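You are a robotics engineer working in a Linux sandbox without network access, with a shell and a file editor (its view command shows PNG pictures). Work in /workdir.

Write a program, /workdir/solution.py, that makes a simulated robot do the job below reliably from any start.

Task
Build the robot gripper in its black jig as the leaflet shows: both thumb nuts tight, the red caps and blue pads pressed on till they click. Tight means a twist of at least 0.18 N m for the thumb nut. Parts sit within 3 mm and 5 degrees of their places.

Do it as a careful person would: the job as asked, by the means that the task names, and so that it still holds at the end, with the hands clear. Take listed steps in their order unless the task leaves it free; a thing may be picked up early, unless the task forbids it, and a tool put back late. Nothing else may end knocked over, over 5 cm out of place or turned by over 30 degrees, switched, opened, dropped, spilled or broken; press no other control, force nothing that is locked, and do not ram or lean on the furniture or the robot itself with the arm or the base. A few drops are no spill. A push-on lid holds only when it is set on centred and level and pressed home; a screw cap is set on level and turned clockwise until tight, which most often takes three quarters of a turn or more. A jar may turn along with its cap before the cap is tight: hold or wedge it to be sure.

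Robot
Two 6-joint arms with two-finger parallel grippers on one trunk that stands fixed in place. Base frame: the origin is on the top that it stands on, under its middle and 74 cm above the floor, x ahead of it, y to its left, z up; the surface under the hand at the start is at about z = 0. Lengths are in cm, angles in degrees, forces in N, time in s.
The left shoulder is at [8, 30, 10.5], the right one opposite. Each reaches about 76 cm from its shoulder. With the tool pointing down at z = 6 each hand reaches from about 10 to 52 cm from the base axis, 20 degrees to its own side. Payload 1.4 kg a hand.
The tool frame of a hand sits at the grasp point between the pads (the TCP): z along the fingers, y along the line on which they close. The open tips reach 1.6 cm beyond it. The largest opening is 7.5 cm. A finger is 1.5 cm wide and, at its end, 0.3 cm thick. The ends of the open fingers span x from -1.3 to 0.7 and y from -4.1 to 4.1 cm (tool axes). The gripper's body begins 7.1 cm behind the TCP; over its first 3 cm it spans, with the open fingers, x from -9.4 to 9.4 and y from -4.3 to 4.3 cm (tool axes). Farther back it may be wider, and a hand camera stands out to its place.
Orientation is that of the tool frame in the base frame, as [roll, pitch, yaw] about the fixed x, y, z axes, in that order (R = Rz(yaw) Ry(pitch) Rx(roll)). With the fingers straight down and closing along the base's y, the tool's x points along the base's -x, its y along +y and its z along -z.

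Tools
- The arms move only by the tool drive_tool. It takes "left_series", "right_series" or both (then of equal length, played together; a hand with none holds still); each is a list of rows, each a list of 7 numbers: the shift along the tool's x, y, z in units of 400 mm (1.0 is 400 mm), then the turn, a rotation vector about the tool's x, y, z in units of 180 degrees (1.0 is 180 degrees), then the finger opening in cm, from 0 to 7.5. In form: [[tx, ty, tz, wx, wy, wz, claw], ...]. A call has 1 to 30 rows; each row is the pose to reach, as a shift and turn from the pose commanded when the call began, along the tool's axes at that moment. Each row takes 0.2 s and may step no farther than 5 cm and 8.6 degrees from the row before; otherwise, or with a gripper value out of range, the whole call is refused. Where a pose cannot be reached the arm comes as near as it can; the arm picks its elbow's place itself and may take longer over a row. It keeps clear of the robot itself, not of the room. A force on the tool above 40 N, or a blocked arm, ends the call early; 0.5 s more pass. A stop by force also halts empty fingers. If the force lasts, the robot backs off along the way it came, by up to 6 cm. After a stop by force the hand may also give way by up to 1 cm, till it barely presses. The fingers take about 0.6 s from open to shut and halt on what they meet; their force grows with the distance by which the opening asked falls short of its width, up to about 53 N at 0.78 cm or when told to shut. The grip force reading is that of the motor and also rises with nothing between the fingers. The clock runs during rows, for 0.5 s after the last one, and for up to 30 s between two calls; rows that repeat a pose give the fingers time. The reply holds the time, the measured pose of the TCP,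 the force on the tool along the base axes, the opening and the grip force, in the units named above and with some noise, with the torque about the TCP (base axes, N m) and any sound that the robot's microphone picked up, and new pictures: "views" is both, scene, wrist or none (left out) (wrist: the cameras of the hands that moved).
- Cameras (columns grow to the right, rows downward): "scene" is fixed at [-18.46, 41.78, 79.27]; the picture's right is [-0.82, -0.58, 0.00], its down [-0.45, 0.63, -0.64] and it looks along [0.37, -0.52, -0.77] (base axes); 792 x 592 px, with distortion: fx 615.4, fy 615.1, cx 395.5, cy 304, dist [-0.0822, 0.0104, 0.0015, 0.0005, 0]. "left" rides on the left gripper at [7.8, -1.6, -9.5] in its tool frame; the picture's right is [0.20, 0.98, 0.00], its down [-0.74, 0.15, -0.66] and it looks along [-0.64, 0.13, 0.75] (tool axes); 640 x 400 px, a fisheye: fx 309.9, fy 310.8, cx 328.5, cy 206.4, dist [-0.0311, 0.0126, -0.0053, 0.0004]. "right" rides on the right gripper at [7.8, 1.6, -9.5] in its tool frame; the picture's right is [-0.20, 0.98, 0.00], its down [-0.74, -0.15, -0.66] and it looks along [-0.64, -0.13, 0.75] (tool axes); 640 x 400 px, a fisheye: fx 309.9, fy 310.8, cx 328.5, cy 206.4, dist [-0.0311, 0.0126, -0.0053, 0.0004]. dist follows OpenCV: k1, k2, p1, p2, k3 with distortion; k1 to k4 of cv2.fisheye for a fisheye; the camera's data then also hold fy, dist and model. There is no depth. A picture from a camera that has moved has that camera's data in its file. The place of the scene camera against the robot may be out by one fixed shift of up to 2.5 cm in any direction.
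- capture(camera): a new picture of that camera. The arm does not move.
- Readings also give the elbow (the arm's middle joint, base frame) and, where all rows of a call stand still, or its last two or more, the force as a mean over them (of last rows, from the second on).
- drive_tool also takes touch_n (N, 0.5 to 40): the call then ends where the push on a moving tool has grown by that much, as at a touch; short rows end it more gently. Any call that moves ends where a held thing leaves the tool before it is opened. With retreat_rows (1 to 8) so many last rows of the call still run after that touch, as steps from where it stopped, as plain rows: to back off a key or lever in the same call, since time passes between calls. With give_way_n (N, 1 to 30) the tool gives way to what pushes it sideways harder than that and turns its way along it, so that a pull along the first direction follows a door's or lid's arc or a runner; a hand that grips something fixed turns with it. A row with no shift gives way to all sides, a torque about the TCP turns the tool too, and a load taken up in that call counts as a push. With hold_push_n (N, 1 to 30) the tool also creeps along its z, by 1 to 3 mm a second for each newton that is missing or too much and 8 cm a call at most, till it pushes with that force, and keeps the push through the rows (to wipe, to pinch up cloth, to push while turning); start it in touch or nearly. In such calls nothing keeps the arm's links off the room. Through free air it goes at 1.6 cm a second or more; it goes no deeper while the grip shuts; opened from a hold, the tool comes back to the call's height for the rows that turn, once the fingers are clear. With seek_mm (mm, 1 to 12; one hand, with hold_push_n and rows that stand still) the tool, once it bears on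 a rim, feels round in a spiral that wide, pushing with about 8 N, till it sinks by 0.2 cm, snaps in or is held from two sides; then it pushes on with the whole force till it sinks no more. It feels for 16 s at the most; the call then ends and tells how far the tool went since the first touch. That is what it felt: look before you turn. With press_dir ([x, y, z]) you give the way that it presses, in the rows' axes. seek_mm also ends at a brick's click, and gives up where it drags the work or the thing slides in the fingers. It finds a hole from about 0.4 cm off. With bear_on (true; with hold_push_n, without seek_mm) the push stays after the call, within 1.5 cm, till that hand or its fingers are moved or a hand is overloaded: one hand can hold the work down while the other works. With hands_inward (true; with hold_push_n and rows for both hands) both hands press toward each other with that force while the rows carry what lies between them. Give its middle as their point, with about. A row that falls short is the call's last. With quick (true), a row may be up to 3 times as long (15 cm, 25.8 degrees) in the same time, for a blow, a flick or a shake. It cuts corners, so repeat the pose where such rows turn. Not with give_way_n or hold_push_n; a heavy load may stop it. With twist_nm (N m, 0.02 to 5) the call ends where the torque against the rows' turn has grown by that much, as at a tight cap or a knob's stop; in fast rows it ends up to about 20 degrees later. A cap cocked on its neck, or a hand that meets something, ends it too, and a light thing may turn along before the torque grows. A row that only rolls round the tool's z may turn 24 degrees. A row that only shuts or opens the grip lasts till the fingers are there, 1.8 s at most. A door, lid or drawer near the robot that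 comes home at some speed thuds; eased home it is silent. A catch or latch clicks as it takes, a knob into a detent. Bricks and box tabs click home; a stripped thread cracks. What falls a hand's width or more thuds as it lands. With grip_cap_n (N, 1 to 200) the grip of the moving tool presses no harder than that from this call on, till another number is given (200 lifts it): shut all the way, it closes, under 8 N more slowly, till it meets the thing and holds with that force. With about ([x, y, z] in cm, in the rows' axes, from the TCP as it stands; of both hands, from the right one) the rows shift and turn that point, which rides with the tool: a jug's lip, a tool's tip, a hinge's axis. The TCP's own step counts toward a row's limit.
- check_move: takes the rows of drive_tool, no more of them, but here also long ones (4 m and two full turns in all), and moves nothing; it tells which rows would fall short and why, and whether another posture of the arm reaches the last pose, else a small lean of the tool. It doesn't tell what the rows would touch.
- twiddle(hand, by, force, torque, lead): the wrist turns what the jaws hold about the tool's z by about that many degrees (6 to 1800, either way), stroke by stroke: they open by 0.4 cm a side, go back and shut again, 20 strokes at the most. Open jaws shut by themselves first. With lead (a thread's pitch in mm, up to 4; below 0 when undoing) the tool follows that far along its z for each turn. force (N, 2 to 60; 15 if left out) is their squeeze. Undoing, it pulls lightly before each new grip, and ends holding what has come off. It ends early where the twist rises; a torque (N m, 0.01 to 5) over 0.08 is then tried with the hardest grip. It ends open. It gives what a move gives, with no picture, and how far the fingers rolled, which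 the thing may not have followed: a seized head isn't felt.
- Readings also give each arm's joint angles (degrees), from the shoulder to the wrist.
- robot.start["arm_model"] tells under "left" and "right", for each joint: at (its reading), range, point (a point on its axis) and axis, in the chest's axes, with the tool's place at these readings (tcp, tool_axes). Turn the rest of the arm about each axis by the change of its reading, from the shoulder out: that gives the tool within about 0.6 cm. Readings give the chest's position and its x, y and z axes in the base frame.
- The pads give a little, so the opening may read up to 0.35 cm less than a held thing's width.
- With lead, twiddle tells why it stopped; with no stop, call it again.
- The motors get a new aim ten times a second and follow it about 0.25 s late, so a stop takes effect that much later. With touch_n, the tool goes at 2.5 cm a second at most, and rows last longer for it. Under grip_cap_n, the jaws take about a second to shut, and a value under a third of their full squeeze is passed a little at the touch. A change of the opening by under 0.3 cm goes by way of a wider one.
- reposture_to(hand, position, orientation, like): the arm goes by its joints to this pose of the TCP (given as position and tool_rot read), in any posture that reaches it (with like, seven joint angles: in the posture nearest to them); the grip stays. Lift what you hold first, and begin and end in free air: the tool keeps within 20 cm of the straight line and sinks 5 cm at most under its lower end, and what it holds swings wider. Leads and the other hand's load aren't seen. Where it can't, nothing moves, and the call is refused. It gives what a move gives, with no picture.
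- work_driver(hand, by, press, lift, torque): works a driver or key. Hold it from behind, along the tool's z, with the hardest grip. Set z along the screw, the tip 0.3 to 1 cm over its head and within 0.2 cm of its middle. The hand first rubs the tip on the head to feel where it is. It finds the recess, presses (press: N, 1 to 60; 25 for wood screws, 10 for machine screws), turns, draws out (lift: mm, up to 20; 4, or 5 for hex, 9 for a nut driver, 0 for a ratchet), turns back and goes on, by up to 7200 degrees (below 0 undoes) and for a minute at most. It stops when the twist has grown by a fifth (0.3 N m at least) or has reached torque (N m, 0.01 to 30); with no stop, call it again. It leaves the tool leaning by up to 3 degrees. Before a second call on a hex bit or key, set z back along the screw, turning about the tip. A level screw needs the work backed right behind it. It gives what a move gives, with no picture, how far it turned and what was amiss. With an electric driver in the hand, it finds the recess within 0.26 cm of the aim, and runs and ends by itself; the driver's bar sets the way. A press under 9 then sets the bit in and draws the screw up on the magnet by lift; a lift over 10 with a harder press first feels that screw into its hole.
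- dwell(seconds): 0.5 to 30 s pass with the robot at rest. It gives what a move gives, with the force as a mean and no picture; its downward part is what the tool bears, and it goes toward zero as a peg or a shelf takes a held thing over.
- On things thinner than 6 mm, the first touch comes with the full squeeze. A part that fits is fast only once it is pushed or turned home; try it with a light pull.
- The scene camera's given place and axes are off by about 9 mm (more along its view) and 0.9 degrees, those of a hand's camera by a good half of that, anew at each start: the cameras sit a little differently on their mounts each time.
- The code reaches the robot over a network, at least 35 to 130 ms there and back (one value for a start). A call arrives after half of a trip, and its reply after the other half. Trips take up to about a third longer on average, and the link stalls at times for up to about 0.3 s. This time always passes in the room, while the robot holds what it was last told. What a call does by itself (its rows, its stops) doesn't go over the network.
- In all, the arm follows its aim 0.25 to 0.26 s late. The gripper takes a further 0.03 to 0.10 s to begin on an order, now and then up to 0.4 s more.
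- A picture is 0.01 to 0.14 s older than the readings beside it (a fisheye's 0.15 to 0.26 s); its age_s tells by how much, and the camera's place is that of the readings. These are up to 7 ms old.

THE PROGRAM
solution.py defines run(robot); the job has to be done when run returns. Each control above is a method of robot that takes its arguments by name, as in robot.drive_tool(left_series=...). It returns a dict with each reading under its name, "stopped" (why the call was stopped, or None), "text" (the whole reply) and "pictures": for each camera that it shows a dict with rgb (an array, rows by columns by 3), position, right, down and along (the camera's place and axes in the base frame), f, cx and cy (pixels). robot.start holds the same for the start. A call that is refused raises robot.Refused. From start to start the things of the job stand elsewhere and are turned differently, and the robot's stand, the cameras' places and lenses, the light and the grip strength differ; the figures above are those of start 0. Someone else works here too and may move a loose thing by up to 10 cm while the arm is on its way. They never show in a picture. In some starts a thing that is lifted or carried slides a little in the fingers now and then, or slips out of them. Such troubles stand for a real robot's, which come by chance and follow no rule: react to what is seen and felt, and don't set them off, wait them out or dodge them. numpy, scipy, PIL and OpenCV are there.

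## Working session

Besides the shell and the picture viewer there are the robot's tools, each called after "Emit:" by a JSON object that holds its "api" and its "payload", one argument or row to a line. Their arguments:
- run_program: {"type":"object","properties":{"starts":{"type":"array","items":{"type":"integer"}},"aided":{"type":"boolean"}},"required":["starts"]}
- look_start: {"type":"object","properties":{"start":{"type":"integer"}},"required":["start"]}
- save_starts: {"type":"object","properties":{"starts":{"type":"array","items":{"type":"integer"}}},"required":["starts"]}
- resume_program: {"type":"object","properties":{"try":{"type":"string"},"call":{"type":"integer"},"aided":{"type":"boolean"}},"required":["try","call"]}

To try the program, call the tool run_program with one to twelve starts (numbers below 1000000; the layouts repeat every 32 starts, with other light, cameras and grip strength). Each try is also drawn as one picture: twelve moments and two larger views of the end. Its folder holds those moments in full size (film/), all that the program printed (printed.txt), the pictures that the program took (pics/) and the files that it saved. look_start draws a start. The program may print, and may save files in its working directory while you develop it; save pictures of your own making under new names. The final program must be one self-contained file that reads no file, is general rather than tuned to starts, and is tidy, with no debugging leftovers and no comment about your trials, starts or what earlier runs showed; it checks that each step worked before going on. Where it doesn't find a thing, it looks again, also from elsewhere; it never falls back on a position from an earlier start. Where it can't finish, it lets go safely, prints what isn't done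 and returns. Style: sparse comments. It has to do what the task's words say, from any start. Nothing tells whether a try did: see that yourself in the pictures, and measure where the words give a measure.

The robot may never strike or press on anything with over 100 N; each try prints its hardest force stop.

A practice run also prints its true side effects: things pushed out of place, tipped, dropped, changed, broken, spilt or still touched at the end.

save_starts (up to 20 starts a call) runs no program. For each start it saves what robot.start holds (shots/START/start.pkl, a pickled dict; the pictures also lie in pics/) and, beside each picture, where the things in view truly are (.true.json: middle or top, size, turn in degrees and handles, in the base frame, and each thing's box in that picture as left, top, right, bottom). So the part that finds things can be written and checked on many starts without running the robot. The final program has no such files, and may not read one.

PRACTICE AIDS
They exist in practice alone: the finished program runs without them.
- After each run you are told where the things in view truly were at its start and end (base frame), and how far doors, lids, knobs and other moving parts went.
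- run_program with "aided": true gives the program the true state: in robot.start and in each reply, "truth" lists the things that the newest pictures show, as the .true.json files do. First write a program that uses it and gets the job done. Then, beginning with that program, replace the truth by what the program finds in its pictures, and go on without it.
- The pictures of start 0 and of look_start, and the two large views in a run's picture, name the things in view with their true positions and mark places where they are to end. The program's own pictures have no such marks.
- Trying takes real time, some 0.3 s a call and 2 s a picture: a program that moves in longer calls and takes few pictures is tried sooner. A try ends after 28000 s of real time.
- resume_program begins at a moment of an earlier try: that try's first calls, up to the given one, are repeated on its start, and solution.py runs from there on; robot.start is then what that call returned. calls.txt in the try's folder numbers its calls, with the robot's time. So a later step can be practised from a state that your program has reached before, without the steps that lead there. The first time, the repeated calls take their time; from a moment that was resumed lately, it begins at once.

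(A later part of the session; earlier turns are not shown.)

View /workdir/v/a.png

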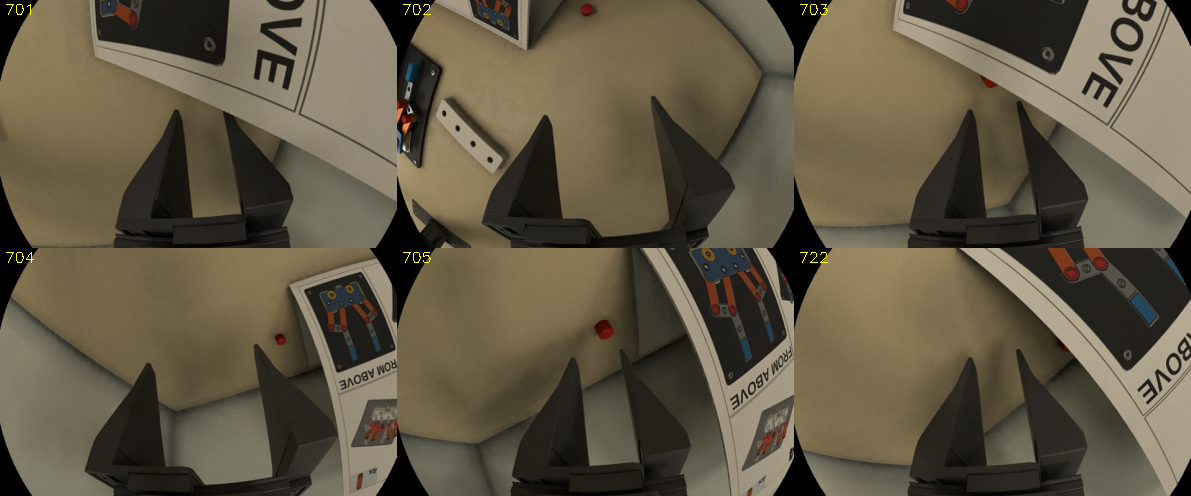

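```bash
cd /workdir; ls; wc -l src/*.py; cat mk.sh; cat exp/e10.py; df -h /workdir | tail -1
```

```text
ba.py
cal1.py
calls.py
dev.py
devsrc
dry.py
exp
fake.py
geom.py
geom_old.py
jigba.py
jigba2.py
jigba3.py
jigfit.pkl
jigobs.pkl
jigposes.pkl
jigs.pkl
kinfit.py
kinfit2.py
look.py
m_grip.py
m_jig.py
m_parts.py
mk.sh
mm.py
mont.py
pics
prep.py
resume.txt
rp.py
runs
sf.py
shots
solution.py
src
src_bak1
src_bak2
start0
sub.py
summ.py
t1.py
t_det.py
t_fake.py
t_held.py
t_jig.py
t_l10.py
t_none.py
t_pin.py
t_plan.py
t_rough.py
t_seat.py
t_see.py
t_sph.py
t_stop.py
t_tr.py
t_why.py
v
views.pkl
  123 src/a_geom.py
   63 src/b_cam.py
  246 src/c_edges.py
  102 src/d_models.py
  119 src/e_calib.py
  309 src/f_arms.py
  212 src/g_find.py
  145 src/h_scout.py
  103 src/i_grasp.py
  263 src/j_handle.py
  243 src/k_build.py
 1928 total
#!/bin/bash
# mk.sh exp/eN.py : dev build
cat src/[a-y]_*.py > geom.py; cat geom.py devsrc/log.py $1 > solution.py; python -c "import solution"
WANTED=["palm","left finger","right finger","rack","cover"]+["link"]*4+["nut","pad"]*2+["cap"]*4
def body(robot):
    s=restore(robot,Builder)
    if s is None:
        s=Builder(robot);s.steps=leaflet_steps();s.get_ready(WANTED);checkpoint(s)
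    try: s.build(s.steps)
    except Trouble as t: return "GAVE UP %s %s"%(s.steps[0],t)
    finally: s.stand_back()
    return "DONE"
def run(robot): harness(robot,body)
/dev/vda        252G  4.4G   77G   6% /
```

```bash
cd /workdir; cat src/a_geom.py src/f_arms.py
```

```text
from contextlib import suppress
from functools import lru_cache
from itertools import product

import cv2
import numpy as np
from scipy import ndimage
from scipy.spatial import ConvexHull
from scipy.spatial.distance import cdist
from scipy.spatial.transform import Rotation

rad, deg, norm = np.radians, np.degrees, np.linalg.norm


# ---------------------------------------------------------------- poses (cm, degrees)

def shift(x=0.0, y=0.0, z=0.0):
    T = np.eye(4)
    T[:3, 3] = x, y, z
    return T


def turn(axis, angle):
    c, s = np.cos(rad(angle)), np.sin(rad(angle))
    i, j = (axis + 1) % 3, (axis + 2) % 3
    T = np.eye(4)
    T[i, i], T[i, j], T[j, i], T[j, j] = c, -s, s, c
    return T


def flat(x, y, yaw=0.0, z=0.0):
    return shift(x, y, z) @ turn(2, yaw)


def inv(T):
    out = np.eye(4)
    out[:3, :3] = T[:3, :3].T
    out[:3, 3] = -T[:3, :3].T @ T[:3, 3]
    return out


def apply(T, points):
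    return np.asarray(points, float) @ T[:3, :3].T + T[:3, 3]


def from_vec(v):
    T = np.eye(4)
    T[:3, :3] = cv2.Rodrigues(rad(np.asarray(v[3:6], float)))[0]
    T[:3, 3] = v[:3]
    return T


def to_vec(T):
    return np.r_[T[:3, 3], Rotation.from_matrix(T[:3, :3]).as_rotvec(degrees=True)]


def yaw_of(T):
    return deg(np.arctan2(T[1, 0], T[0, 0]))


def tilt_of(T):
    return deg(np.arccos(min(1.0, abs(T[2, 2]))))


def wrap(angle, period=360.0):
    return (angle + period / 2) % period - period / 2


def heading(angle):
    return np.array([np.cos(rad(angle)), np.sin(rad(angle))])


DOWN = turn(1, 180)


def tool_pose(p, yaw, pitch=0.0, roll=0.0):
    """Fingers down; the camera looks towards `yaw`, and `pitch` swings the fingers that way."""
    return shift(*p) @ turn(2, yaw) @ turn(0, roll) @ turn(1, -pitch) @ DOWN


# ---------------------------------------------------------------- arm kinematics

UPPER, FORE, WRIST, HAND = 26.4, (24.5, 6.0), 7.4, (4.4, 0.0, 16.63)


class Chain:
    """One arm's links. Joints: azimuth, shoulder, elbow, wrist pitch, wrist lean, roll."""

    def __init__(self, side):
        self.base = np.array([6.0, 30.0 * side, 10.5])
        swing = sorted((148.0 * side, -173.0 * side))
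        self.low = np.array([swing[0], -88, 2, -88, -88, -118.0])
        self.high = np.array([swing[1], 118, 175, 88, 88, 118.0])

    def frames(self, q):
        f1 = shift(*self.base) @ turn(2, q[0])
        f2 = f1 @ shift(2) @ turn(1, q[1])
        f3 = f2 @ shift(z=UPPER) @ turn(1, q[2] - 90)
        f4 = f3 @ shift(FORE[0], 0, FORE[1]) @ turn(1, q[3] - 90)
        f5 = f4 @ shift(z=-WRIST) @ turn(0, q[4])
        f6 = f5 @ turn(2, q[5])
        return np.array([f1, f2, f3, f4, f5, f6, f6 @ DOWN @ shift(*HAND)])

    def fk(self, q):
        return self.frames(q)[-1]

    def ik(self, T):
        p = T[:3, 3] - T[:3, :3] @ HAND - self.base
        azimuth = deg(np.arctan2(p[1], p[0]))
        R = turn(2, -azimuth) @ T @ DOWN
        pitch = np.arctan2(R[0, 2], R[2, 2])
        lean, roll = -np.arcsin(np.clip(R[1, 2], -1, 1)), np.arctan2(R[1, 0], R[1, 1])
        r, z = np.hypot(p[0], p[1]) - 2 + WRIST * np.sin(pitch), p[2] + WRIST * np.cos(pitch)
        fore, d = np.hypot(*FORE), np.hypot(r, z)
        if not 5 < d < UPPER + fore:
            return None
        shoulder = np.arctan2(r, z) - np.arccos((UPPER ** 2 + d * d - fore ** 2) / (2 * UPPER * d))
        elbow = np.pi - np.arccos((UPPER ** 2 + fore ** 2 - d * d) / (2 * UPPER * fore)) + np.arctan2(FORE[1], FORE[0])
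        return np.r_[azimuth, deg([shoulder, elbow, pitch + np.pi - shoulder - elbow, lean, roll])]

    def slack(self, q):
        """Degrees left to the nearest joint limit or to a stretched elbow."""
        return -90.0 if q is None else min((q - self.low).min(), (self.high - q).min(), q[2] - 26)


# ---------------------------------------------------------------- the bench and the arms

TIP = 1.45     # how far the fingertips reach beyond the TCP
ALOFT = 6.6    # whatever travels stays this high over the table
OPEN = 7.5

# Balls round the arm: link, centre and radius. The first seven lie next to its foot.
LINK_BALLS = np.array([
    (0, 0, 0, -6, 4.2), (0, 1.5, 0, 0, 4.8), *((1, 0, 0, z, 3.8) for z in (6, 11, 16)), (1, 0, 0, 21, 4.8),
    (1, 0, 0, 26.4, 5.3), (2, 4, 0, 5, 5), *((2, x, 0, 6, 3.5) for x in (10, 15, 20)), (2, 24.5, 0, 6, 4.3),
    (3, 4, 0, -6, 4), (4, 0, 0, 0, 4), (6, -4.4, 0, -12, 3.8), (6, 8.5, -1.6, -10.3, 2.3), (6, 3, 0, -12.5, 2.5),
    *((6, x, y, -7.6, 2.2) for x in (-9, -6, -3, -0.8) for y in (-2.4, 2.4))])
JAW_BALLS = np.array([*((x, 1.3, -5.8, 1.5) for x in (-9.3, -6.5, -3.5, -0.6)), (-4.3, 0.8, -4, 1.1),
                      (-2.2, 0.5, -2.2, 1.0), (-0.4, 0.7, -3, 1.2), (-0.4, 0.2, -0.6, 0.9), (0, 0.1, 0.8, 0.65)])
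POLE_BALLS = np.array([(0, 0, 2, 5.3), (0, 0, 7, 4.3), *((-z / 3, 0, 7 + z, 3) for z in range(4, 60, 4))])
FOOT_PLATE = Shape(0.6).prism(rounded(-3.6, 3.6, -10, 10, 0), 0, 0.6).done()


class Trouble(Exception):
    """A step did not work out; it may be tried again."""


class Thing:
    def __init__(self, kind, pose, quality=0.0, shape=None):
        self.kind, self.shape, self.pose, self.quality = kind, shape or SHAPES[kind], pose, quality

    @property
    def centre(self):
        return apply(self.pose, self.shape.centre)


class Bench:
    """What stands where, in the jig's frame with z = 0 on the table."""

    FREE = np.array([(-50, -32), (50, 30)])     # where parts are looked for
    BOUNDS = (Shape().prism(rounded(55, 99, -99, 99, 0), -9, 99, drawn=False)
              .prism(rounded(-199, 99, 39, 99, 0), -9, 99, drawn=False)
              .prism(rounded(-199, -50.3, 13.7, 99, 0), -9, 8.2, drawn=False)
              .prism(rounded(-199, -51.3, 16.5, 99, 0), -9, 12, drawn=False).done())

    def __init__(self):
        self.loose, self.built, self.last_seen = [], [], np.zeros(3)
        self.emptied, self.failed = [], []      # slots of the rack; poses of the hand that came to nothing
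        self.jig = Thing("jig", JIG)
        self.leaflet = Thing("leaflet", flat(-1, 17.5), shape=leaflet_shape(29.0))    # kept wide until it has been seen

    def fill_rack(self, rack):
        """Takes a pin to stand in each slot that is not known to be empty."""
        slots = [rack.pose @ shift((k - 1.5) * PITCH, 0, 0.4) for k in range(4)]
        self.loose[:] = [t for t in self.loose if t.kind != "pin"]
        self.loose += [Thing("pin", s, 1.0) for s in slots if all(norm(s[:3, 3] - e) > 0.8 for e in self.emptied)]

    def distance(self, points):
        return np.minimum(self.BOUNDS.distance(points), self.leaflet.shape.distance(apply(inv(self.leaflet.pose), points)))

    def screens(self, point):
        """What may hide a part that lies by the jig."""
        return [t for t in (self.jig, *self.built) if t.shape.distance(apply(inv(t.pose), [point]))[0] < 4]

    def near(self, point, reach, but=()):
        return [t for t in self.loose + self.built if t not in but and norm(t.centre - point) < reach + t.shape.radius]


def gap_to(others, shape, pose):
    """How far a shape at this pose stays from the other things."""
    gaps = [9.0]
    for thing in others:
        between = inv(thing.pose) @ pose
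        gaps += [thing.shape.distance(apply(between, shape.p)).min(),
                 shape.distance(apply(inv(between), thing.shape.p)).min()]
    return min(gaps)


class Arm:
    """Moves one arm by true poses in the jig's frame."""

    def __init__(self, robot, index, cal, bench):
        self.robot, self.index, self.cal, self.bench = robot, index, cal, bench
        self.name, self.chain = ("left", "right")[index], cal.chains[index]
        self.lens = Lens(robot.start["pictures"][self.name])
        self.other = self.held = None   # `held` is a Thing posed in the tool's frame
        self.opening, self.trim, self.lash, self.heard = OPEN, np.eye(4), np.zeros(6), ""
        self.q = self.rest = self.chain.ik(read_pose(robot.start, self.name))
        self.note(robot.start)

    def note(self, reply):
        self.reply, self.reading = reply, read_pose(reply, self.name)
        self.width = reply[self.name + "_grip_width"]
        q = self.chain.ik(self.reading)
        self.lash, self.q = np.clip(self.lash + (q - self.q) / 0.15, -1, 1), q

    @property
    def tool(self):
        return self.trim @ self.cal.tool(self.index, self.q, self.lash)

    @property
    def mount(self):
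        return self.cal.mounts[self.index]

    @property
    def foot(self):
        return apply(self.cal.feet[self.index], self.chain.base)

    @property
    def resting(self):
        return abs(self.q - self.rest).max() < 8

    def solve(self, tool, slack=2.5):
        q = self.cal.joints_for(self.index, inv(self.trim) @ tool, self.lash)
        return q if self.chain.slack(q) >= slack else None

    # -- keeping clear

    def balls(self, q, opening, held=None):
        frames = self.cal.feet[self.index] @ self.chain.frames(q + self.cal.own(self.index)[:6])
        f = frames[LINK_BALLS[:, 0].astype(int)]
        links = np.c_[np.einsum("nij,nj->ni", f[:, :3, :3], LINK_BALLS[:, 1:4] * (1, 1 - 2 * self.index, 1)) + f[:, :3, 3], LINK_BALLS[:, 4]]
        jaw = JAW_BALLS + (0, opening / 2, 0, 0)
        hand = [jaw, jaw * (1, -1, 1, 1)]
        if held:
            points = apply(held.pose, held.shape.points[::max(1, len(held.shape.points) // 24)])
            points[:, 2] += 0.25 * abs(points[:, 0])    # it may swing in the jaws
            hand.append(np.c_[points, np.full(len(points), 0.1)])
        hand = np.vstack(hand)
        return np.vstack([links, np.c_[apply(frames[-1], hand[:, :3]), hand[:, 3]]])

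    def surroundings(self, other_q=None):
        pole = np.c_[apply(self.cal.stand, POLE_BALLS[:, :3]), POLE_BALLS[:, 3]]
        return np.vstack([pole, self.other.balls(self.other.q if other_q is None else other_q, self.other.width)])

    def room(self, q, opening, held, around):
        """The arm's least distance from the room and the robot, and the height of its hand."""
        balls = self.balls(q, opening, held)
        own, hand, moving = balls[:7], balls[13:], balls[2:]
        gaps = [(self.bench.distance(moving[:, :3]) - moving[:, 3]).min()]
        gaps += [(cdist(a[:, :3], b[:, :3]) - a[:, 3:] - b[:, 3]).min() for a, b in ((moving, around), (hand, own))]
        return min(gaps), (hand[:, 2] - hand[:, 3]).min()

    def sees(self, q, points):
        """How clearly, from 0 to 1, the hand's camera would show points of the table from these joints."""
        tool = self.cal.tool(self.index, q, self.lash)
        camera = tool @ self.mount
        eye, seen = camera[:3, 3], apply(inv(camera), points)
        ranges = norm(seen, axis=1)
        i = np.flatnonzero(self.lens.shows(self.lens.project(seen), 8) & (ranges < 44) & (eye[2] > 0.4 * ranges))
        blockers = [(jaw_shape(round(self.width, 1)), tool, 0.3)] + [(FOOT_PLATE, self.cal.stand @ shift(6, y), 0.3) for y in (30, -30)]
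        blockers += [(t.shape, t.pose, 0.5) for t in (self.bench.leaflet, self.bench.jig, *self.bench.built)]
        blockers += [(self.held.shape, tool @ self.held.pose, 0.3)] if self.held else []
        for shape, pose, margin in blockers:
            i = i[~shape.hides(apply(inv(pose), eye), apply(inv(pose), points[i]), margin)]
        balls = np.vstack([self.surroundings(), self.balls(q, OPEN)[:7]])
        rays, centres = (points[i] - eye) / ranges[i, None], balls[:, :3] - eye
        ahead = rays @ centres.T
        along = np.clip(ahead, 0, ranges[i, None])
        i = i[((centres ** 2).sum(1) - 2 * along * ahead + along ** 2 > balls[:, 3] ** 2).all(1)]
        return np.isin(np.arange(len(points)), i) * np.clip(45 * eye[2] / ranges ** 2 - 0.2, 0.1, 0.93)

    def aloft(self, tool, opening, held, around, margin=0.8):
        """Joints that put the hand at travelling height over this pose, leaning it if need be."""
        out = tool[:3, 3] - self.foot
        across = np.array([out[1], -out[0], 0]) / np.hypot(*out[:2])
        for lean in (0, 6, 12, 18, 25, 33):
            T = shift(*tool[:3, 3]) @ from_vec(np.r_[0, 0, 0, lean * across]) @ shift(*-tool[:3, 3]) @ tool
            q = self.solve(T)
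            if q is not None:
                q = self.solve(shift(z=max(0, ALOFT + 0.6 - self.room(q, opening, held, around)[1])) @ T)
            if q is not None and self.room(q, opening, held, around)[0] >= margin:
                return q
        return None

    def ease(self, q, opening, around):
        """Small steps of the joints that take the arm away from whatever it is close to."""
        def comfort(q):
            room, height = self.room(q, opening, self.held, around)
            return min(room, 2.5) + min(height, ALOFT) - 9 * (self.chain.slack(q) < 2)
        way = [q]
        while len(way) < 9 and comfort(way[-1]) < 2.2 + ALOFT:
            q = max(way[-1] + 2.5 * np.vstack([np.eye(6), -np.eye(6)]), key=comfort)
            if comfort(q) < comfort(way[-1]) + 0.05:
                break
            way.append(q)
        return way

    def route(self, start, end, opening):
        """Joint waypoints from start to end that keep the arm clear and aloft."""
        around, rng = self.surroundings(), np.random.default_rng(0)
        (*leave, start), (*arrive, end) = (self.ease(q, opening, around) for q in (start, end))
        ends = np.array([self.room(q, opening, self.held, around) for q in (start, end)])
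        least = np.minimum(ends.min(0) - 0.2, (2.0, ALOFT))

        def clear(a, b):
            steps = rng.permutation(np.linspace(0, 1, int(abs(b - a) @ (1, 1, 1, 0.6, 0.5, 0.3) / 4) + 3)[1:])
            return all((self.room(a + t * (b - a), opening, self.held, around) >= least).all() for t in steps)

        if clear(start, end):
            return [*leave, start, end, *arrive[::-1]]
        for attempt in range(240):
            t = np.sort(rng.uniform(0, 1, (2, 6)), 0)[:1 + attempt % 2]
            scatter = rng.normal(size=6) * (3, 6, 6, 6, 2, 4) * (1 + attempt / 30) - (0, min(4 + attempt / 3, 30), 0, 0, 0, 0)
            vias = np.clip(start + t * (end - start) + scatter, self.chain.low + (3, 3, 30, 3, 3, 3), self.chain.high - 3)
            way = [start, *vias, end]
            if all(clear(a, b) for a, b in zip(way, way[1:])):
                return [*leave, *way, *arrive[::-1]]
        raise Trouble("no clear way for the %s arm" % self.name)

    # -- moving

    def drive(self, poses, opening=None, look=False, **how):
        """Plays poses, given as the readings would have them; returns why it stopped early, if it did."""
        self.opening = self.opening if opening is None else float(np.clip(opening, 0, OPEN))
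        poses, origin = list(poses) + [poses[-1]] * 2 * look, self.reading
        while poses:
            part, poses = poses[:30], poses[30:]
            rows = [[*map(float, to_vec(inv(origin) @ T) / (40, 40, 40, 180, 180, 180)), self.opening] for T in part]
            views = "wrist" if look and not poses else "none"
            try:
                reply = self.robot.drive_tool(**{self.name + "_series": rows}, views=views, **how)
            except self.robot.Refused as refusal:
                raise Trouble(str(refusal))
            self.note(reply)
            self.other.note(reply)
            self.heard += "".join(line for line in reply["text"].splitlines() if line.startswith("heard"))
            origin, stop = part[-1], reply["stopped"] or "out of reach" * ("out of reach" in reply["text"])
            if stop: print("\n   [stop %s]" % stop[:110], end="")  #DBG
            if self.held and self.width < self.held.width - 0.45:
                row = np.argmin([norm(to_vec(inv(T) @ self.reading)) for T in part])
                earlier = self.cal.tool(self.index, self.chain.ik(part[max(row - 4, 0)]), self.lash)
                kind, self.held, self.bench.last_seen = self.held.kind, None, earlier[:3, 3] * (1, 1, 0)
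                print("\n   [LOST", self.bench.last_seen, self.tool[2, 3], self.width, self.heard, end="]")  #DBG
                raise Trouble("the %s slipped out of the hand" % kind)
            if stop:
                return stop
        return None

    def play(self, way, speed=4.0, **how):
        """Goes through joint waypoints at `speed` cm a row, easing in and out."""
        dense = [self.q]
        for q in way:
            dense += list(np.linspace(dense[-1], q, int(abs(q - dense[-1]).max() / 3) + 2)[1:])
        poses = [self.chain.fk(q) for q in dense]
        steps = np.array([to_vec(inv(a) @ b) for a, b in zip(poses, poses[1:])])
        clock = np.r_[0, np.cumsum(np.maximum(norm(steps[:, :3], axis=1) / speed, norm(steps[:, 3:], axis=1) / 7.2) + 1e-9)]
        rows = int(np.ceil(clock[-1])) + (clock[-1] > 1.5)
        pace = np.ones(rows)
        pace[[0, -1]] = 0.5 if rows > 2 else 1
        ticks = np.cumsum(pace) / pace.sum() * clock[-1]
        path = np.array([np.interp(ticks, clock, column) for column in np.transpose(dense)]).T
        stop = self.drive([self.chain.fk(q) for q in path], **how)
        for q in [] if stop else dense:
            self.lash = np.where(abs(path[-1] - q) > 0.8, np.sign(path[-1] - q), self.lash)
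        return stop

    def line(self, start, end):
        step = to_vec(inv(start) @ end)
        way = [self.solve(start @ from_vec(t * step), 0.5) for t in np.linspace(0, 1, int(norm(step[:3])) + 2)[1:]]
        if any(q is None for q in way):
            raise Trouble("out of the %s arm's reach" % self.name)
        return way

    def move(self, tool, speed=1.5, **how):
        return self.play(self.line(self.tool, tool), speed, **how)

    def settle(self, tool, within=0.05, tries=6):
        """Nudges the soft arm until it stands at this pose; height matters least."""
        for _ in range(tries):
            now = self.tool
            off, askew = now[:3, 3] - tool[:3, 3], norm(to_vec(inv(tool) @ now)[3:])
            if norm(off[:2]) < within and abs(off[2]) < 0.15 and askew < 10 * within:
                return True
            self.move(tool)
        return False

    def creep(self, tool, heights=(1.0, 0.7, 0.45, 0.25, 0.1)):
        """Comes down to just over this pose in steps, so that the joints' friction keeps to one side."""
        for attempt in range(3):
            for height in heights:
                off = self.tool[:2, 3] - tool[:2, 3]
                self.move(shift(*off * (norm(off) < 0.04), height) @ tool)
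            print(" creep", self.tool[:3, 3] - tool[:3, 3], end="")  #DBG
            if norm(self.tool[:2, 3] - tool[:2, 3]) < 0.07 + 0.02 * attempt:
                return

    def press(self, force, rows=5, wiggle=0.0):
        """Sinks straight down until it bears on something with this force, circling if asked to."""
        t = np.linspace(0, 1, rows)
        circling = wiggle * np.interp(t, (0, 0.1, 0.8, 0.95), (0, 0.6, 1, 0)) * heading(3 * 360 * t)
        return self.drive([shift(*xy) @ self.reading for xy in circling.T], hold_push_n=force,
                          press_dir=[*map(float, -self.tool[2, :3])])

    def rise(self, height, **how):
        return self.drive([shift(z=height * t) @ self.reading for t in np.linspace(0, 1, int(abs(height)) + 2)[1:]], **how)

    def grip(self, opening, **how):
        return self.drive([self.reading] * 2, opening, **how)

    def travel(self, tool, opening=None, look=False):
        """Rises, goes round whatever is in the way and comes down to this pose."""
        self.trim = np.eye(4)
        width = self.width if self.held or opening is None else max(self.width, opening)
        around, last = self.surroundings(), self.solve(tool, 0.5)
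        up, over = self.aloft(self.tool, width, self.held, around, -9), self.aloft(tool, width, self.held, around, 0)
        if last is None:
            raise Trouble("out of the %s arm's reach" % self.name)
        up, over = self.q if up is None else up, last if over is None else over
        stop = self.play([*self.route(up, over, width), last], opening=opening, look=look)
        if stop:
            raise Trouble(stop)
```

```bash
cd /workdir; cat src/g_find.py src/h_scout.py
```

```text
# ---------------------------------------------------------------- looking

def lock_on(picture, shape, poses, reach, blockers=(), every=2):
    """The best of these poses once each has been slid over the picture, and its score."""
    best = 0.0, poses[0]
    for pose in poses:
        trace = Trace(picture, shape, pose, blockers, every)
        if len(trace.p) > 4:
            step, score = trace.slide(reach)
            if score > best[0]:
                best = score, panned(picture, pose, trace.uv.mean(0), step)
    return best


def spot_jig(picture, slop):
    """The jig's pose in the robot's base frame, from a camera whose axes are off by up to `slop` degrees."""
    cell, shape = 0.6, SHAPES["jig"]
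    xy = np.stack(np.meshgrid(np.arange(-35, 85, cell), np.arange(-70, 70, cell)), -1)
    points = apply(inv(picture.given), np.dstack([xy, np.full(xy.shape[:2], JIG[2, 3])]))
    uv = picture.lens.project(points)
    shown = picture.lens.shows(uv) & (points[..., 2] > 1)
    light = sample(cv2.GaussianBlur(picture.colour[..., 0], (0, 0), 1), uv)
    dark = (np.clip((0.5 - light / np.percentile(light[shown], 70)) / 0.15, -1, 1) * shown).astype(np.float32)
    patch, scores = np.stack(np.meshgrid(*[np.arange(-28, 29) * cell] * 2), -1), []
    for yaw in range(0, 180, 6):
        outside = (abs(patch @ turn(2, yaw)[:2, :2]) - (9.5, 10.7)).max(-1)
        plate, ring = outside < 0, (outside > 0.3) & (outside < 2.5)
        scores.append(cv2.filter2D(dark, -1, plate / plate.sum() - ring / ring.sum(), borderType=cv2.BORDER_CONSTANT))
    scores = np.array(scores)
    peaks = np.argwhere((scores == ndimage.maximum_filter(scores, (5, 9, 9), mode="wrap")) & (scores > 0.5))
    best = 0.0, None
    for k, row, column in sorted(peaks, key=lambda i: -scores[tuple(i)])[:6]:
        for flip in (0, 180):
            pose = inv(picture.given) @ flat(*xy[row, column], 6 * k + flip) @ JIG
            tries = [pose @ flat(0, 0, a, z) for a in np.arange(-3 - slop, 4 + slop, 3) for z in np.arange(-slop, slop + 1, 3) / 2]
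            pose = lock_on(picture, shape, tries, 12 + 4 * slop, every=3)[1]
            fit = Fit(picture, shape, pose, sure(2, 2, 1.5, 1 + slop, 1 + slop, 5), reaches=(5 + slop, 5, 3, 2))
            score = fit.support * fit.seen / fit.whole
            if score > best[0]:
                best = score, picture.given @ fit.pose
    return best


# A part's colour against the table's, as log(red / green) and log(blue / green).
TINTS = {"table": (0, 0), "grey": (-0.04, 0.15), "cap": (1.0, -0.04), "link": (0.6, -0.9), "nut": (0.17, -0.65),
         "pad": (-0.95, 0.55), "cover": (-0.48, 0.53)}
# Each kind's tint, its area from above and the turn after which it looks the same.
LOOKS = {"palm": ("grey", 62, 360), "left finger": ("grey", 18, 360), "right finger": ("grey", 18, 360),
         "rack": ("grey", 52, 180), "cover": ("cover", 56, 360), "link": ("link", 11.5, 180),
         "pad": ("pad", 4.5, 180), "nut": ("nut", 5, 0), "cap": ("cap", 1.8, 0)}
CELL = 0.25


def on_table(pose):
    return flat(*pose[:2, 3], yaw_of(pose))


def find_leaflet(picture, camera, blockers=()):
    """The leaflet's best-fitting place behind the jig."""
    shape, back, best = SHAPES["leaflet"], inv(camera), Thing("leaflet", np.eye(4))
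    steps = np.stack(np.meshgrid(np.arange(-5, 5, 0.35), np.arange(-4, 4, 0.35), [0.0]), -1).reshape(-1, 1, 3)
    for x in (-6, 4):
        for yaw in np.arange(-6, 7, 1.5):
            pose = flat(x, 19, yaw)
            trace = Trace(picture, shape, back @ pose, blockers, 3)
            if trace.weight.sum() < 0.3 * trace.whole:
                break
            scores = trace.scores(picture.lens.project(apply(back, apply(pose, trace.p) + steps)))
            if scores.max() > best.quality:
                best = Thing("leaflet", shift(*steps[scores.argmax(), 0]) @ pose, scores.max())
    return best


class View:
    """A hand camera's picture, with the arm's state when it was taken."""

    def __init__(self, arm):
        self.arm, self.cal, self.bench = arm, arm.cal, arm.bench
        self.picture = Picture(arm.reply["pictures"][arm.name])
        self.state, self.jaws = (arm.index, arm.q, arm.lash), jaw_shape(round(arm.width, 1))

    @property
    def camera(self):
        return self.cal.tool(*self.state) @ self.arm.mount

    def blockers(self, things=(), margin=0.12):
        back, held = inv(self.camera), self.arm.held
        found = [(self.jaws, inv(self.arm.mount), 0.15)] + [(t.shape, back @ t.pose, margin) for t in things]
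        return found + ([(held.shape, inv(self.arm.mount) @ held.pose, 0.2)] if held else [])

    def prior(self, seen, *sigmas):
        return np.linalg.inv(self.cal.doubt(*self.state, seen) + np.diag(np.square(sigmas)))

    def learn_jaws(self):
        pose = inv(self.arm.mount)
        tries = [pose @ flat(0, 0, a) @ shift(-0.64 * d, 0, 0.75 * d) for a in (-2, 0, 2) for d in (-1, -0.5, 0, 0.5, 1)]
        start = lock_on(self.picture, self.jaws, tries, 45)[1]
        fit = Fit(self.picture, self.jaws, start, sure(0.6, 0.6, 0.6, 2, 2, 2), reaches=(12, 6, 3, 2), mean=pose)
        if fit.support > 0.6:
            self.cal.learn("jaws", *self.state, fit)
        return fit.support > 0.6

    def learn_jig(self, on_it=()):
        shape, pose = SHAPES["jig"], inv(self.camera) @ JIG
        blockers, start = self.blockers([*self.bench.built, *on_it], 0.3), pose
        spread = np.sqrt(np.diag(self.cal.doubt(*self.state, pose)))
        if spread[:2].max() > 0.2:
            yaws, lifts = np.arange(-int(spread[5]), int(spread[5]) + 1) * 2.5, np.arange(-int(spread[2] * 2), int(spread[2] * 2) + 1)
            start = lock_on(self.picture, shape, [pose @ flat(0, 0, a, z) for a in yaws for z in lifts], 60, blockers, 3)[1]
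        reaches = (12, 8, 5, 3) if spread[:2].max() > 0.2 else (6, 3)
        fit = Fit(self.picture, shape, start, self.prior(pose, *[0.1] * 6) / 4, blockers, reaches, pose)
        if fit.support < 0.68 or fit.seen < 90:
            return None
        self.cal.learn("jig", *self.state, fit)
        return fit

    def table_map(self):
        """The table from above: each cell's place, and its tint's number or -1 where it is not seen."""
        (x0, y0), (x1, y1) = self.bench.FREE
        cells = np.stack(np.meshgrid(np.arange(x0, x1, CELL), np.arange(y0, y1, CELL), [0.7]), -1)[:, :, 0]
        coarse = cells[2::4, 2::4]
        shown = self.arm.sees(self.state[1], coarse.reshape(-1, 3)).reshape(coarse.shape[:2])
        shown = np.kron(shown, np.ones((4, 4))) > 0
        tints = np.full(shown.shape, -1)
        if shown.sum() > 1000:
            rgb = sample(cv2.GaussianBlur(self.picture.rgb, (0, 0), 1.0), self.picture.lens.project(apply(inv(self.camera), cells[shown])))
            logs = np.log(rgb + np.float32(8))
            chroma = logs[:, ::2] - logs[:, 1:2]
            chroma -= np.median(chroma[(logs[:, 1] > np.percentile(logs[:, 1], 80) - 0.7) & (chroma[:, 1] < np.percentile(chroma[:, 1], 70))], 0)
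            tints[shown] = cdist(chroma * (1, 0.7), np.array(list(TINTS.values())) * (1, 0.7)).argmin(1)
        return cells, tints

    def fit_loose(self, kind, pose):
        """A part refined from about this pose on the table, or None."""
        shape, seen = SHAPES[kind], inv(self.camera) @ pose
        prior = self.prior(seen, 1, 1, 0.03, 0.2, 0.2, 12 if LOOKS[kind][2] else 0.1)
        fit = Fit(self.picture, shape, seen, prior, self.blockers(self.bench.screens(pose[:3, 3])), (5, 3, 2))
        if fit.support < 0.55 or fit.seen < 0.35 * fit.whole:
            return None
        share = min(1.0, fit.seen / Trace(self.picture, shape, fit.pose).weight.sum(), 1.6 * fit.seen / fit.whole)
        thing = Thing(kind, on_table(self.camera @ fit.pose), fit.support * share ** 0.5 - norm(fit.pose[:3, 3]) / 200)
        thing.fit = fit
        return thing

    def search(self, kind, spot, axis=None):
        """The best fit of this kind of part near a spot on the table, at any turn or along an axis."""
        shape, back, period = SHAPES[kind], inv(self.camera), LOOKS[kind][2]
        yaws = np.arange(0, period or 1, 8.0 if shape.radius > 3 else 15.0)
        if axis is not None:
            yaws = [a + axis + b for a in range(0, period, 180) for b in np.arange(-16, 17, 4)]
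        reach = int(np.clip((0.5 + shape.radius / 3) * self.picture.lens.f[0] / norm(apply(back, spot)), 5, 45))
        blockers, tries = self.blockers(self.bench.screens(spot)), []
        for yaw in yaws:
            pose = flat(*spot[:2], yaw) @ shift(*-shape.points[:, :2].mean(0))
            trace = Trace(self.picture, shape, back @ pose, blockers, 2 if shape.radius > 3 else 1)
            if trace.weight.sum() > 0.25 * trace.whole:
                step, score = trace.slide(reach)
                centre = apply(pose, shape.centre)
                ray = self.camera[:3, :3] @ self.picture.lens.rays(self.picture.lens.project(apply(back, centre)) + step)
                moved = self.camera[:3, 3] + ray * (centre[2] - self.camera[2, 3]) / ray[2]
                tries.append((score, shift(*moved - centre) @ pose))
        fits = [self.fit_loose(kind, pose) for _, pose in sorted(tries, key=lambda t: -t[0])[:4]]
        return max(filter(None, fits), key=lambda t: t.quality, default=None)

    def blobs(self, cells, tints):
        """Patches that are not table: the kinds each may be, its middle, and its axis if it has one."""
        for number, tint in list(enumerate(TINTS))[1:]:
            mask = cv2.morphologyEx(np.uint8(tints == number), cv2.MORPH_CLOSE, np.ones((3, 3)))
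            mask = cv2.morphologyEx(mask, cv2.MORPH_OPEN, np.ones((3, 3)))
            labels, count = ndimage.label(cv2.dilate(mask, np.ones((3, 3))))
            for label in range(1, count + 1):
                points = cells[(labels == label) & (mask > 0)]
                kinds = [kind for kind, (t, area, _) in LOOKS.items() if t == tint and 0.35 < len(points) * CELL ** 2 / area < 2 + 3 / area ** 0.5]
                if kinds:
                    sizes, axes = np.linalg.eigh(np.cov(points[:, :2].T))
                    yield kinds, points.mean(0), deg(np.arctan2(axes[1, 1], axes[0, 1])) if sizes[1] > 3.5 * sizes[0] else None

    def find_parts(self):
        """Brings the list of loose parts up to date with this picture."""
        cells, tints = self.table_map()
        loose = self.bench.loose
        for thing in list(loose):
            under = tints[norm(cells[..., :2] - apply(thing.pose, thing.shape.points.mean(0))[:2], axis=-1) < 1.6]
            if thing.kind in LOOKS and (under == 0).all():
                loose.remove(thing)
        for kinds, spot, axis in self.blobs(cells, tints):
            best = max((t for t in loose if t.kind in kinds and norm(t.centre - spot) < 1 + t.shape.radius / 3),
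                       key=lambda t: t.quality, default=None)
            if best and best.quality > 0.75 - norm(spot - self.camera[:3, 3]) / 200:
                best = self.fit_loose(best.kind, best.pose)
            else:
                best = None
            if best is None:
                found = [self.search(kind, spot, {"link": axis and axis + 90, "rack": axis, "cover": axis}.get(kind)) for kind in kinds]
                best = max(filter(None, found), key=lambda t: t.quality, default=None)
            if best and best.quality > 0.4:
                self.note(best)

    def note(self, thing, surely=False):
        """Enters a part in the list, unless a better sighting claims its place and is not belied here."""
        rivals = [t for t in self.bench.loose if t.kind in LOOKS and norm(t.centre - thing.centre) < 9
                  and (norm(t.centre - thing.centre) < 1 or gap_to([t], thing.shape, thing.pose) < -0.2)]
        if thing.fit.support > 0.7 and thing.fit.seen > 80 and thing.quality > 0.55:
            self.cal.learn(thing.kind, *self.state, thing.fit)
        for rival in () if surely else rivals:
            if rival.quality > thing.quality and (thing.quality < 0.55 or self.fit_loose(rival.kind, rival.pose)):
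                return
        self.bench.loose[:] = [t for t in self.bench.loose if t not in rivals] + [thing]
        if thing.kind == "rack" and (surely or thing.quality > 0.5):
            self.bench.fill_rack(thing)


# ---------------------------------------------------------------- getting to know the bench

FOLDED = -20, 100, 80


class Scout:
    """Finds the jig, calibrates the arms on it and keeps track of the loose parts."""

    def __init__(self, robot):
        self.robot, self.cal, self.bench = robot, Calibration(), Bench()
        self.arms = [Arm(robot, i, self.cal, self.bench) for i in (0, 1)]
        self.arms[0].other, self.arms[1].other = self.arms[::-1]
        self.rng = np.random.default_rng(1)

    def find_jig(self):
        """Looks with the scene camera, then with the hands drawn in, sweeping them round."""
        pictures = [Picture(self.robot.start["pictures"]["scene"])]
        for swing in (0, 25, 50, -25, None):
            for picture in pictures:
                score, pose = spot_jig(picture, 6 * picture.lens.fisheye)
                if score > 0.42:
                    self.cal.expect_jig(pose)
                    return self.note_leaflet(find_leaflet(picture, JIG @ inv(pose) @ picture.given))
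            if swing is None:
                raise Trouble("the jig is nowhere to be seen")
            pictures = []
            for arm in self.arms:
                side = np.sign(arm.chain.base[1])
                arm.play([np.array([arm.rest[0] - side * swing, *FOLDED, 0, -40 * side])], look=True)
                pictures.append(View(arm).picture)
            pictures.insert(0, Picture(self.robot.capture(camera="scene")["pictures"]["scene"]))

    def viewpoints(self, arm, targets, distances, count, floor=ALOFT, pitches=(-35, 25)):
        """Clear tool poses whose camera looks at one of the targets."""
        found, around = [], arm.surroundings()
        sight = arm.mount[:3, :3] @ (0, -0.24, 0.97)
        for _ in range(40 * count):
            tool = tool_pose((0, 0, 0), self.rng.uniform(-180, 180), self.rng.uniform(*pitches), self.rng.uniform(-14, 14))
            target = targets[self.rng.integers(len(targets))]
            tool[:3, 3] = target - tool[:3, :3] @ (arm.mount[:3, 3] + sight * self.rng.uniform(*distances))
            q = arm.solve(tool, 6) if tool[2, 3] > floor else None
            if q is not None and (arm.room(q, OPEN, None, around) >= np.array([4, floor])).all():
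                found.append((tool, q))
                if len(found) == count:
                    break
        return found

    def choose_rest(self, arm):
        """A folded posture, as far from the parts and the other arm as the room allows."""
        around, best = arm.surroundings(), -np.inf
        for azimuth in np.arange(arm.chain.low[0] + 8, arm.chain.high[0] - 7, 12):
            q = np.array([azimuth, *FOLDED, 0, 0]) - self.cal.own(arm.index)[:6]
            hand = self.cal.tool(arm.index, q, 0 * q)[:2, 3]
            score = min(norm(hand), 45) + min(norm(hand - arm.other.foot[:2]), 65) - 0.08 * abs(azimuth)
            if arm.room(q, OPEN, None, around)[0] > 4 and score > best:
                best, arm.rest = score, q

    def park(self, arm):
        if not arm.resting:
            arm.travel(self.cal.tool(arm.index, arm.rest, arm.lash))

    def calibrate(self, arm):
        """Looks at the jig from varied postures; returns those in which it looked for parts too."""
        arm.drive([arm.reading] * 2, OPEN, look=True)
        knows_jaws, learnt, visited, searched = View(arm).learn_jaws(), 0, [arm.q], []
        targets = np.c_[self.rng.uniform(-4, 4, (30, 2)), np.zeros(30)]
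        for attempt in range(14):
            floor = (10.5, 9, 8, ALOFT + 0.5)[min(learnt, 3)]
            options = (self.viewpoints(arm, targets, (19, 32), 16, floor)
                       or self.viewpoints(arm, targets, (25, 48), 16, floor, (-10, 40)))
            if not options or learnt == 9:
                break
            novelty = [norm((np.array(visited) - q) * (1, 1, 1, 1, 2, 0.5), axis=1).min() - 0.1 * abs(q - arm.q).max()
                       for _, q in options]
            view = self.look(arm, options[int(np.argmax(novelty))][0])
            if view:
                visited.append(arm.q)
                knows_jaws = view.learn_jaws() if not knows_jaws or learnt in (2, 6) else True
                learnt += view.learn_jig() is not None
                if learnt > 2:
                    self.take_in(view)
                    searched.append(arm.q)
        return searched

    def look(self, arm, tool):
        try:
            arm.travel(tool, OPEN, look=True)
        except Trouble:
            return None
        return View(arm)

    def take_in(self, view):
        if self.bench.leaflet.quality < 0.5:
            self.note_leaflet(find_leaflet(view.picture, view.camera, view.blockers()))
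        view.find_parts()

    def note_leaflet(self, leaflet):
        if leaflet.quality > max(0.38, self.bench.leaflet.quality):
            self.bench.leaflet = leaflet

    def table_cells(self):
        (x0, y0), (x1, y1) = self.bench.FREE
        cells = np.stack(np.meshgrid(np.arange(x0 + 2, x1, 3), np.arange(y0 + 2, y1, 3), [0.7]), -1).reshape(-1, 3)
        robot = np.array([self.cal.stand[:3, 3], *(arm.foot for arm in self.arms)])
        return cells[(self.bench.distance(cells) > 0.8) & (cdist(cells[:, :2], robot[:, :2]).min(1) > 6)
                     & (self.bench.jig.shape.distance(cells - (0, 0, 1)) > 0.5)]

    def survey(self, arm, cells, weights, done, most=10):
        """Looks at the table's cells, the weightiest first, until `done`."""
        for _ in range(most):
            urge = weights.copy()
            for thing in self.bench.loose:
                urge[norm(cells - thing.centre, axis=1) < 3] *= 1 + 30 * (thing.quality <= 0.52)
            within = urge * (norm(cells - arm.foot, axis=1) < 78)
            if done() or within.sum() < 0.1:
                return
            targets = cells[self.rng.choice(len(cells), 40, p=within / within.sum())]
            options = self.viewpoints(arm, targets, (20, 38), 30, pitches=(-35, 35))
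            sights = [arm.sees(q, cells) for _, q in options]
            gains = [urge @ s / (1 + abs(q - arm.q).max() / 400) for s, (_, q) in zip(sights, options)]
            if not options or max(gains) < 0.04 * urge.sum():
                return
            k = int(np.argmax(gains))
            view = self.look(arm, options[k][0])
            weights *= 1 - sights[k] * (1 if view else 0.5)
            if view:
                self.take_in(view)

    def missing(self, wanted):
        return [kind for kind in set(wanted) if wanted.count(kind) > sum(t.kind == kind and t.quality > 0.52 for t in self.bench.loose)]

    def get_ready(self, wanted):
        self.find_jig()
        far, near = sorted(self.arms, key=lambda arm: -norm(arm.foot[:2]))
        self.choose_rest(far)
        self.choose_rest(near)
        cells = self.table_cells()
        weights = np.ones(len(cells))
        for arm in (far, near):
            self.park(arm.other)
            for q in self.calibrate(arm):
                weights *= 1 - 0.8 * arm.sees(q, cells)
            self.survey(arm, cells, weights, lambda: not self.missing(wanted), 8)
```

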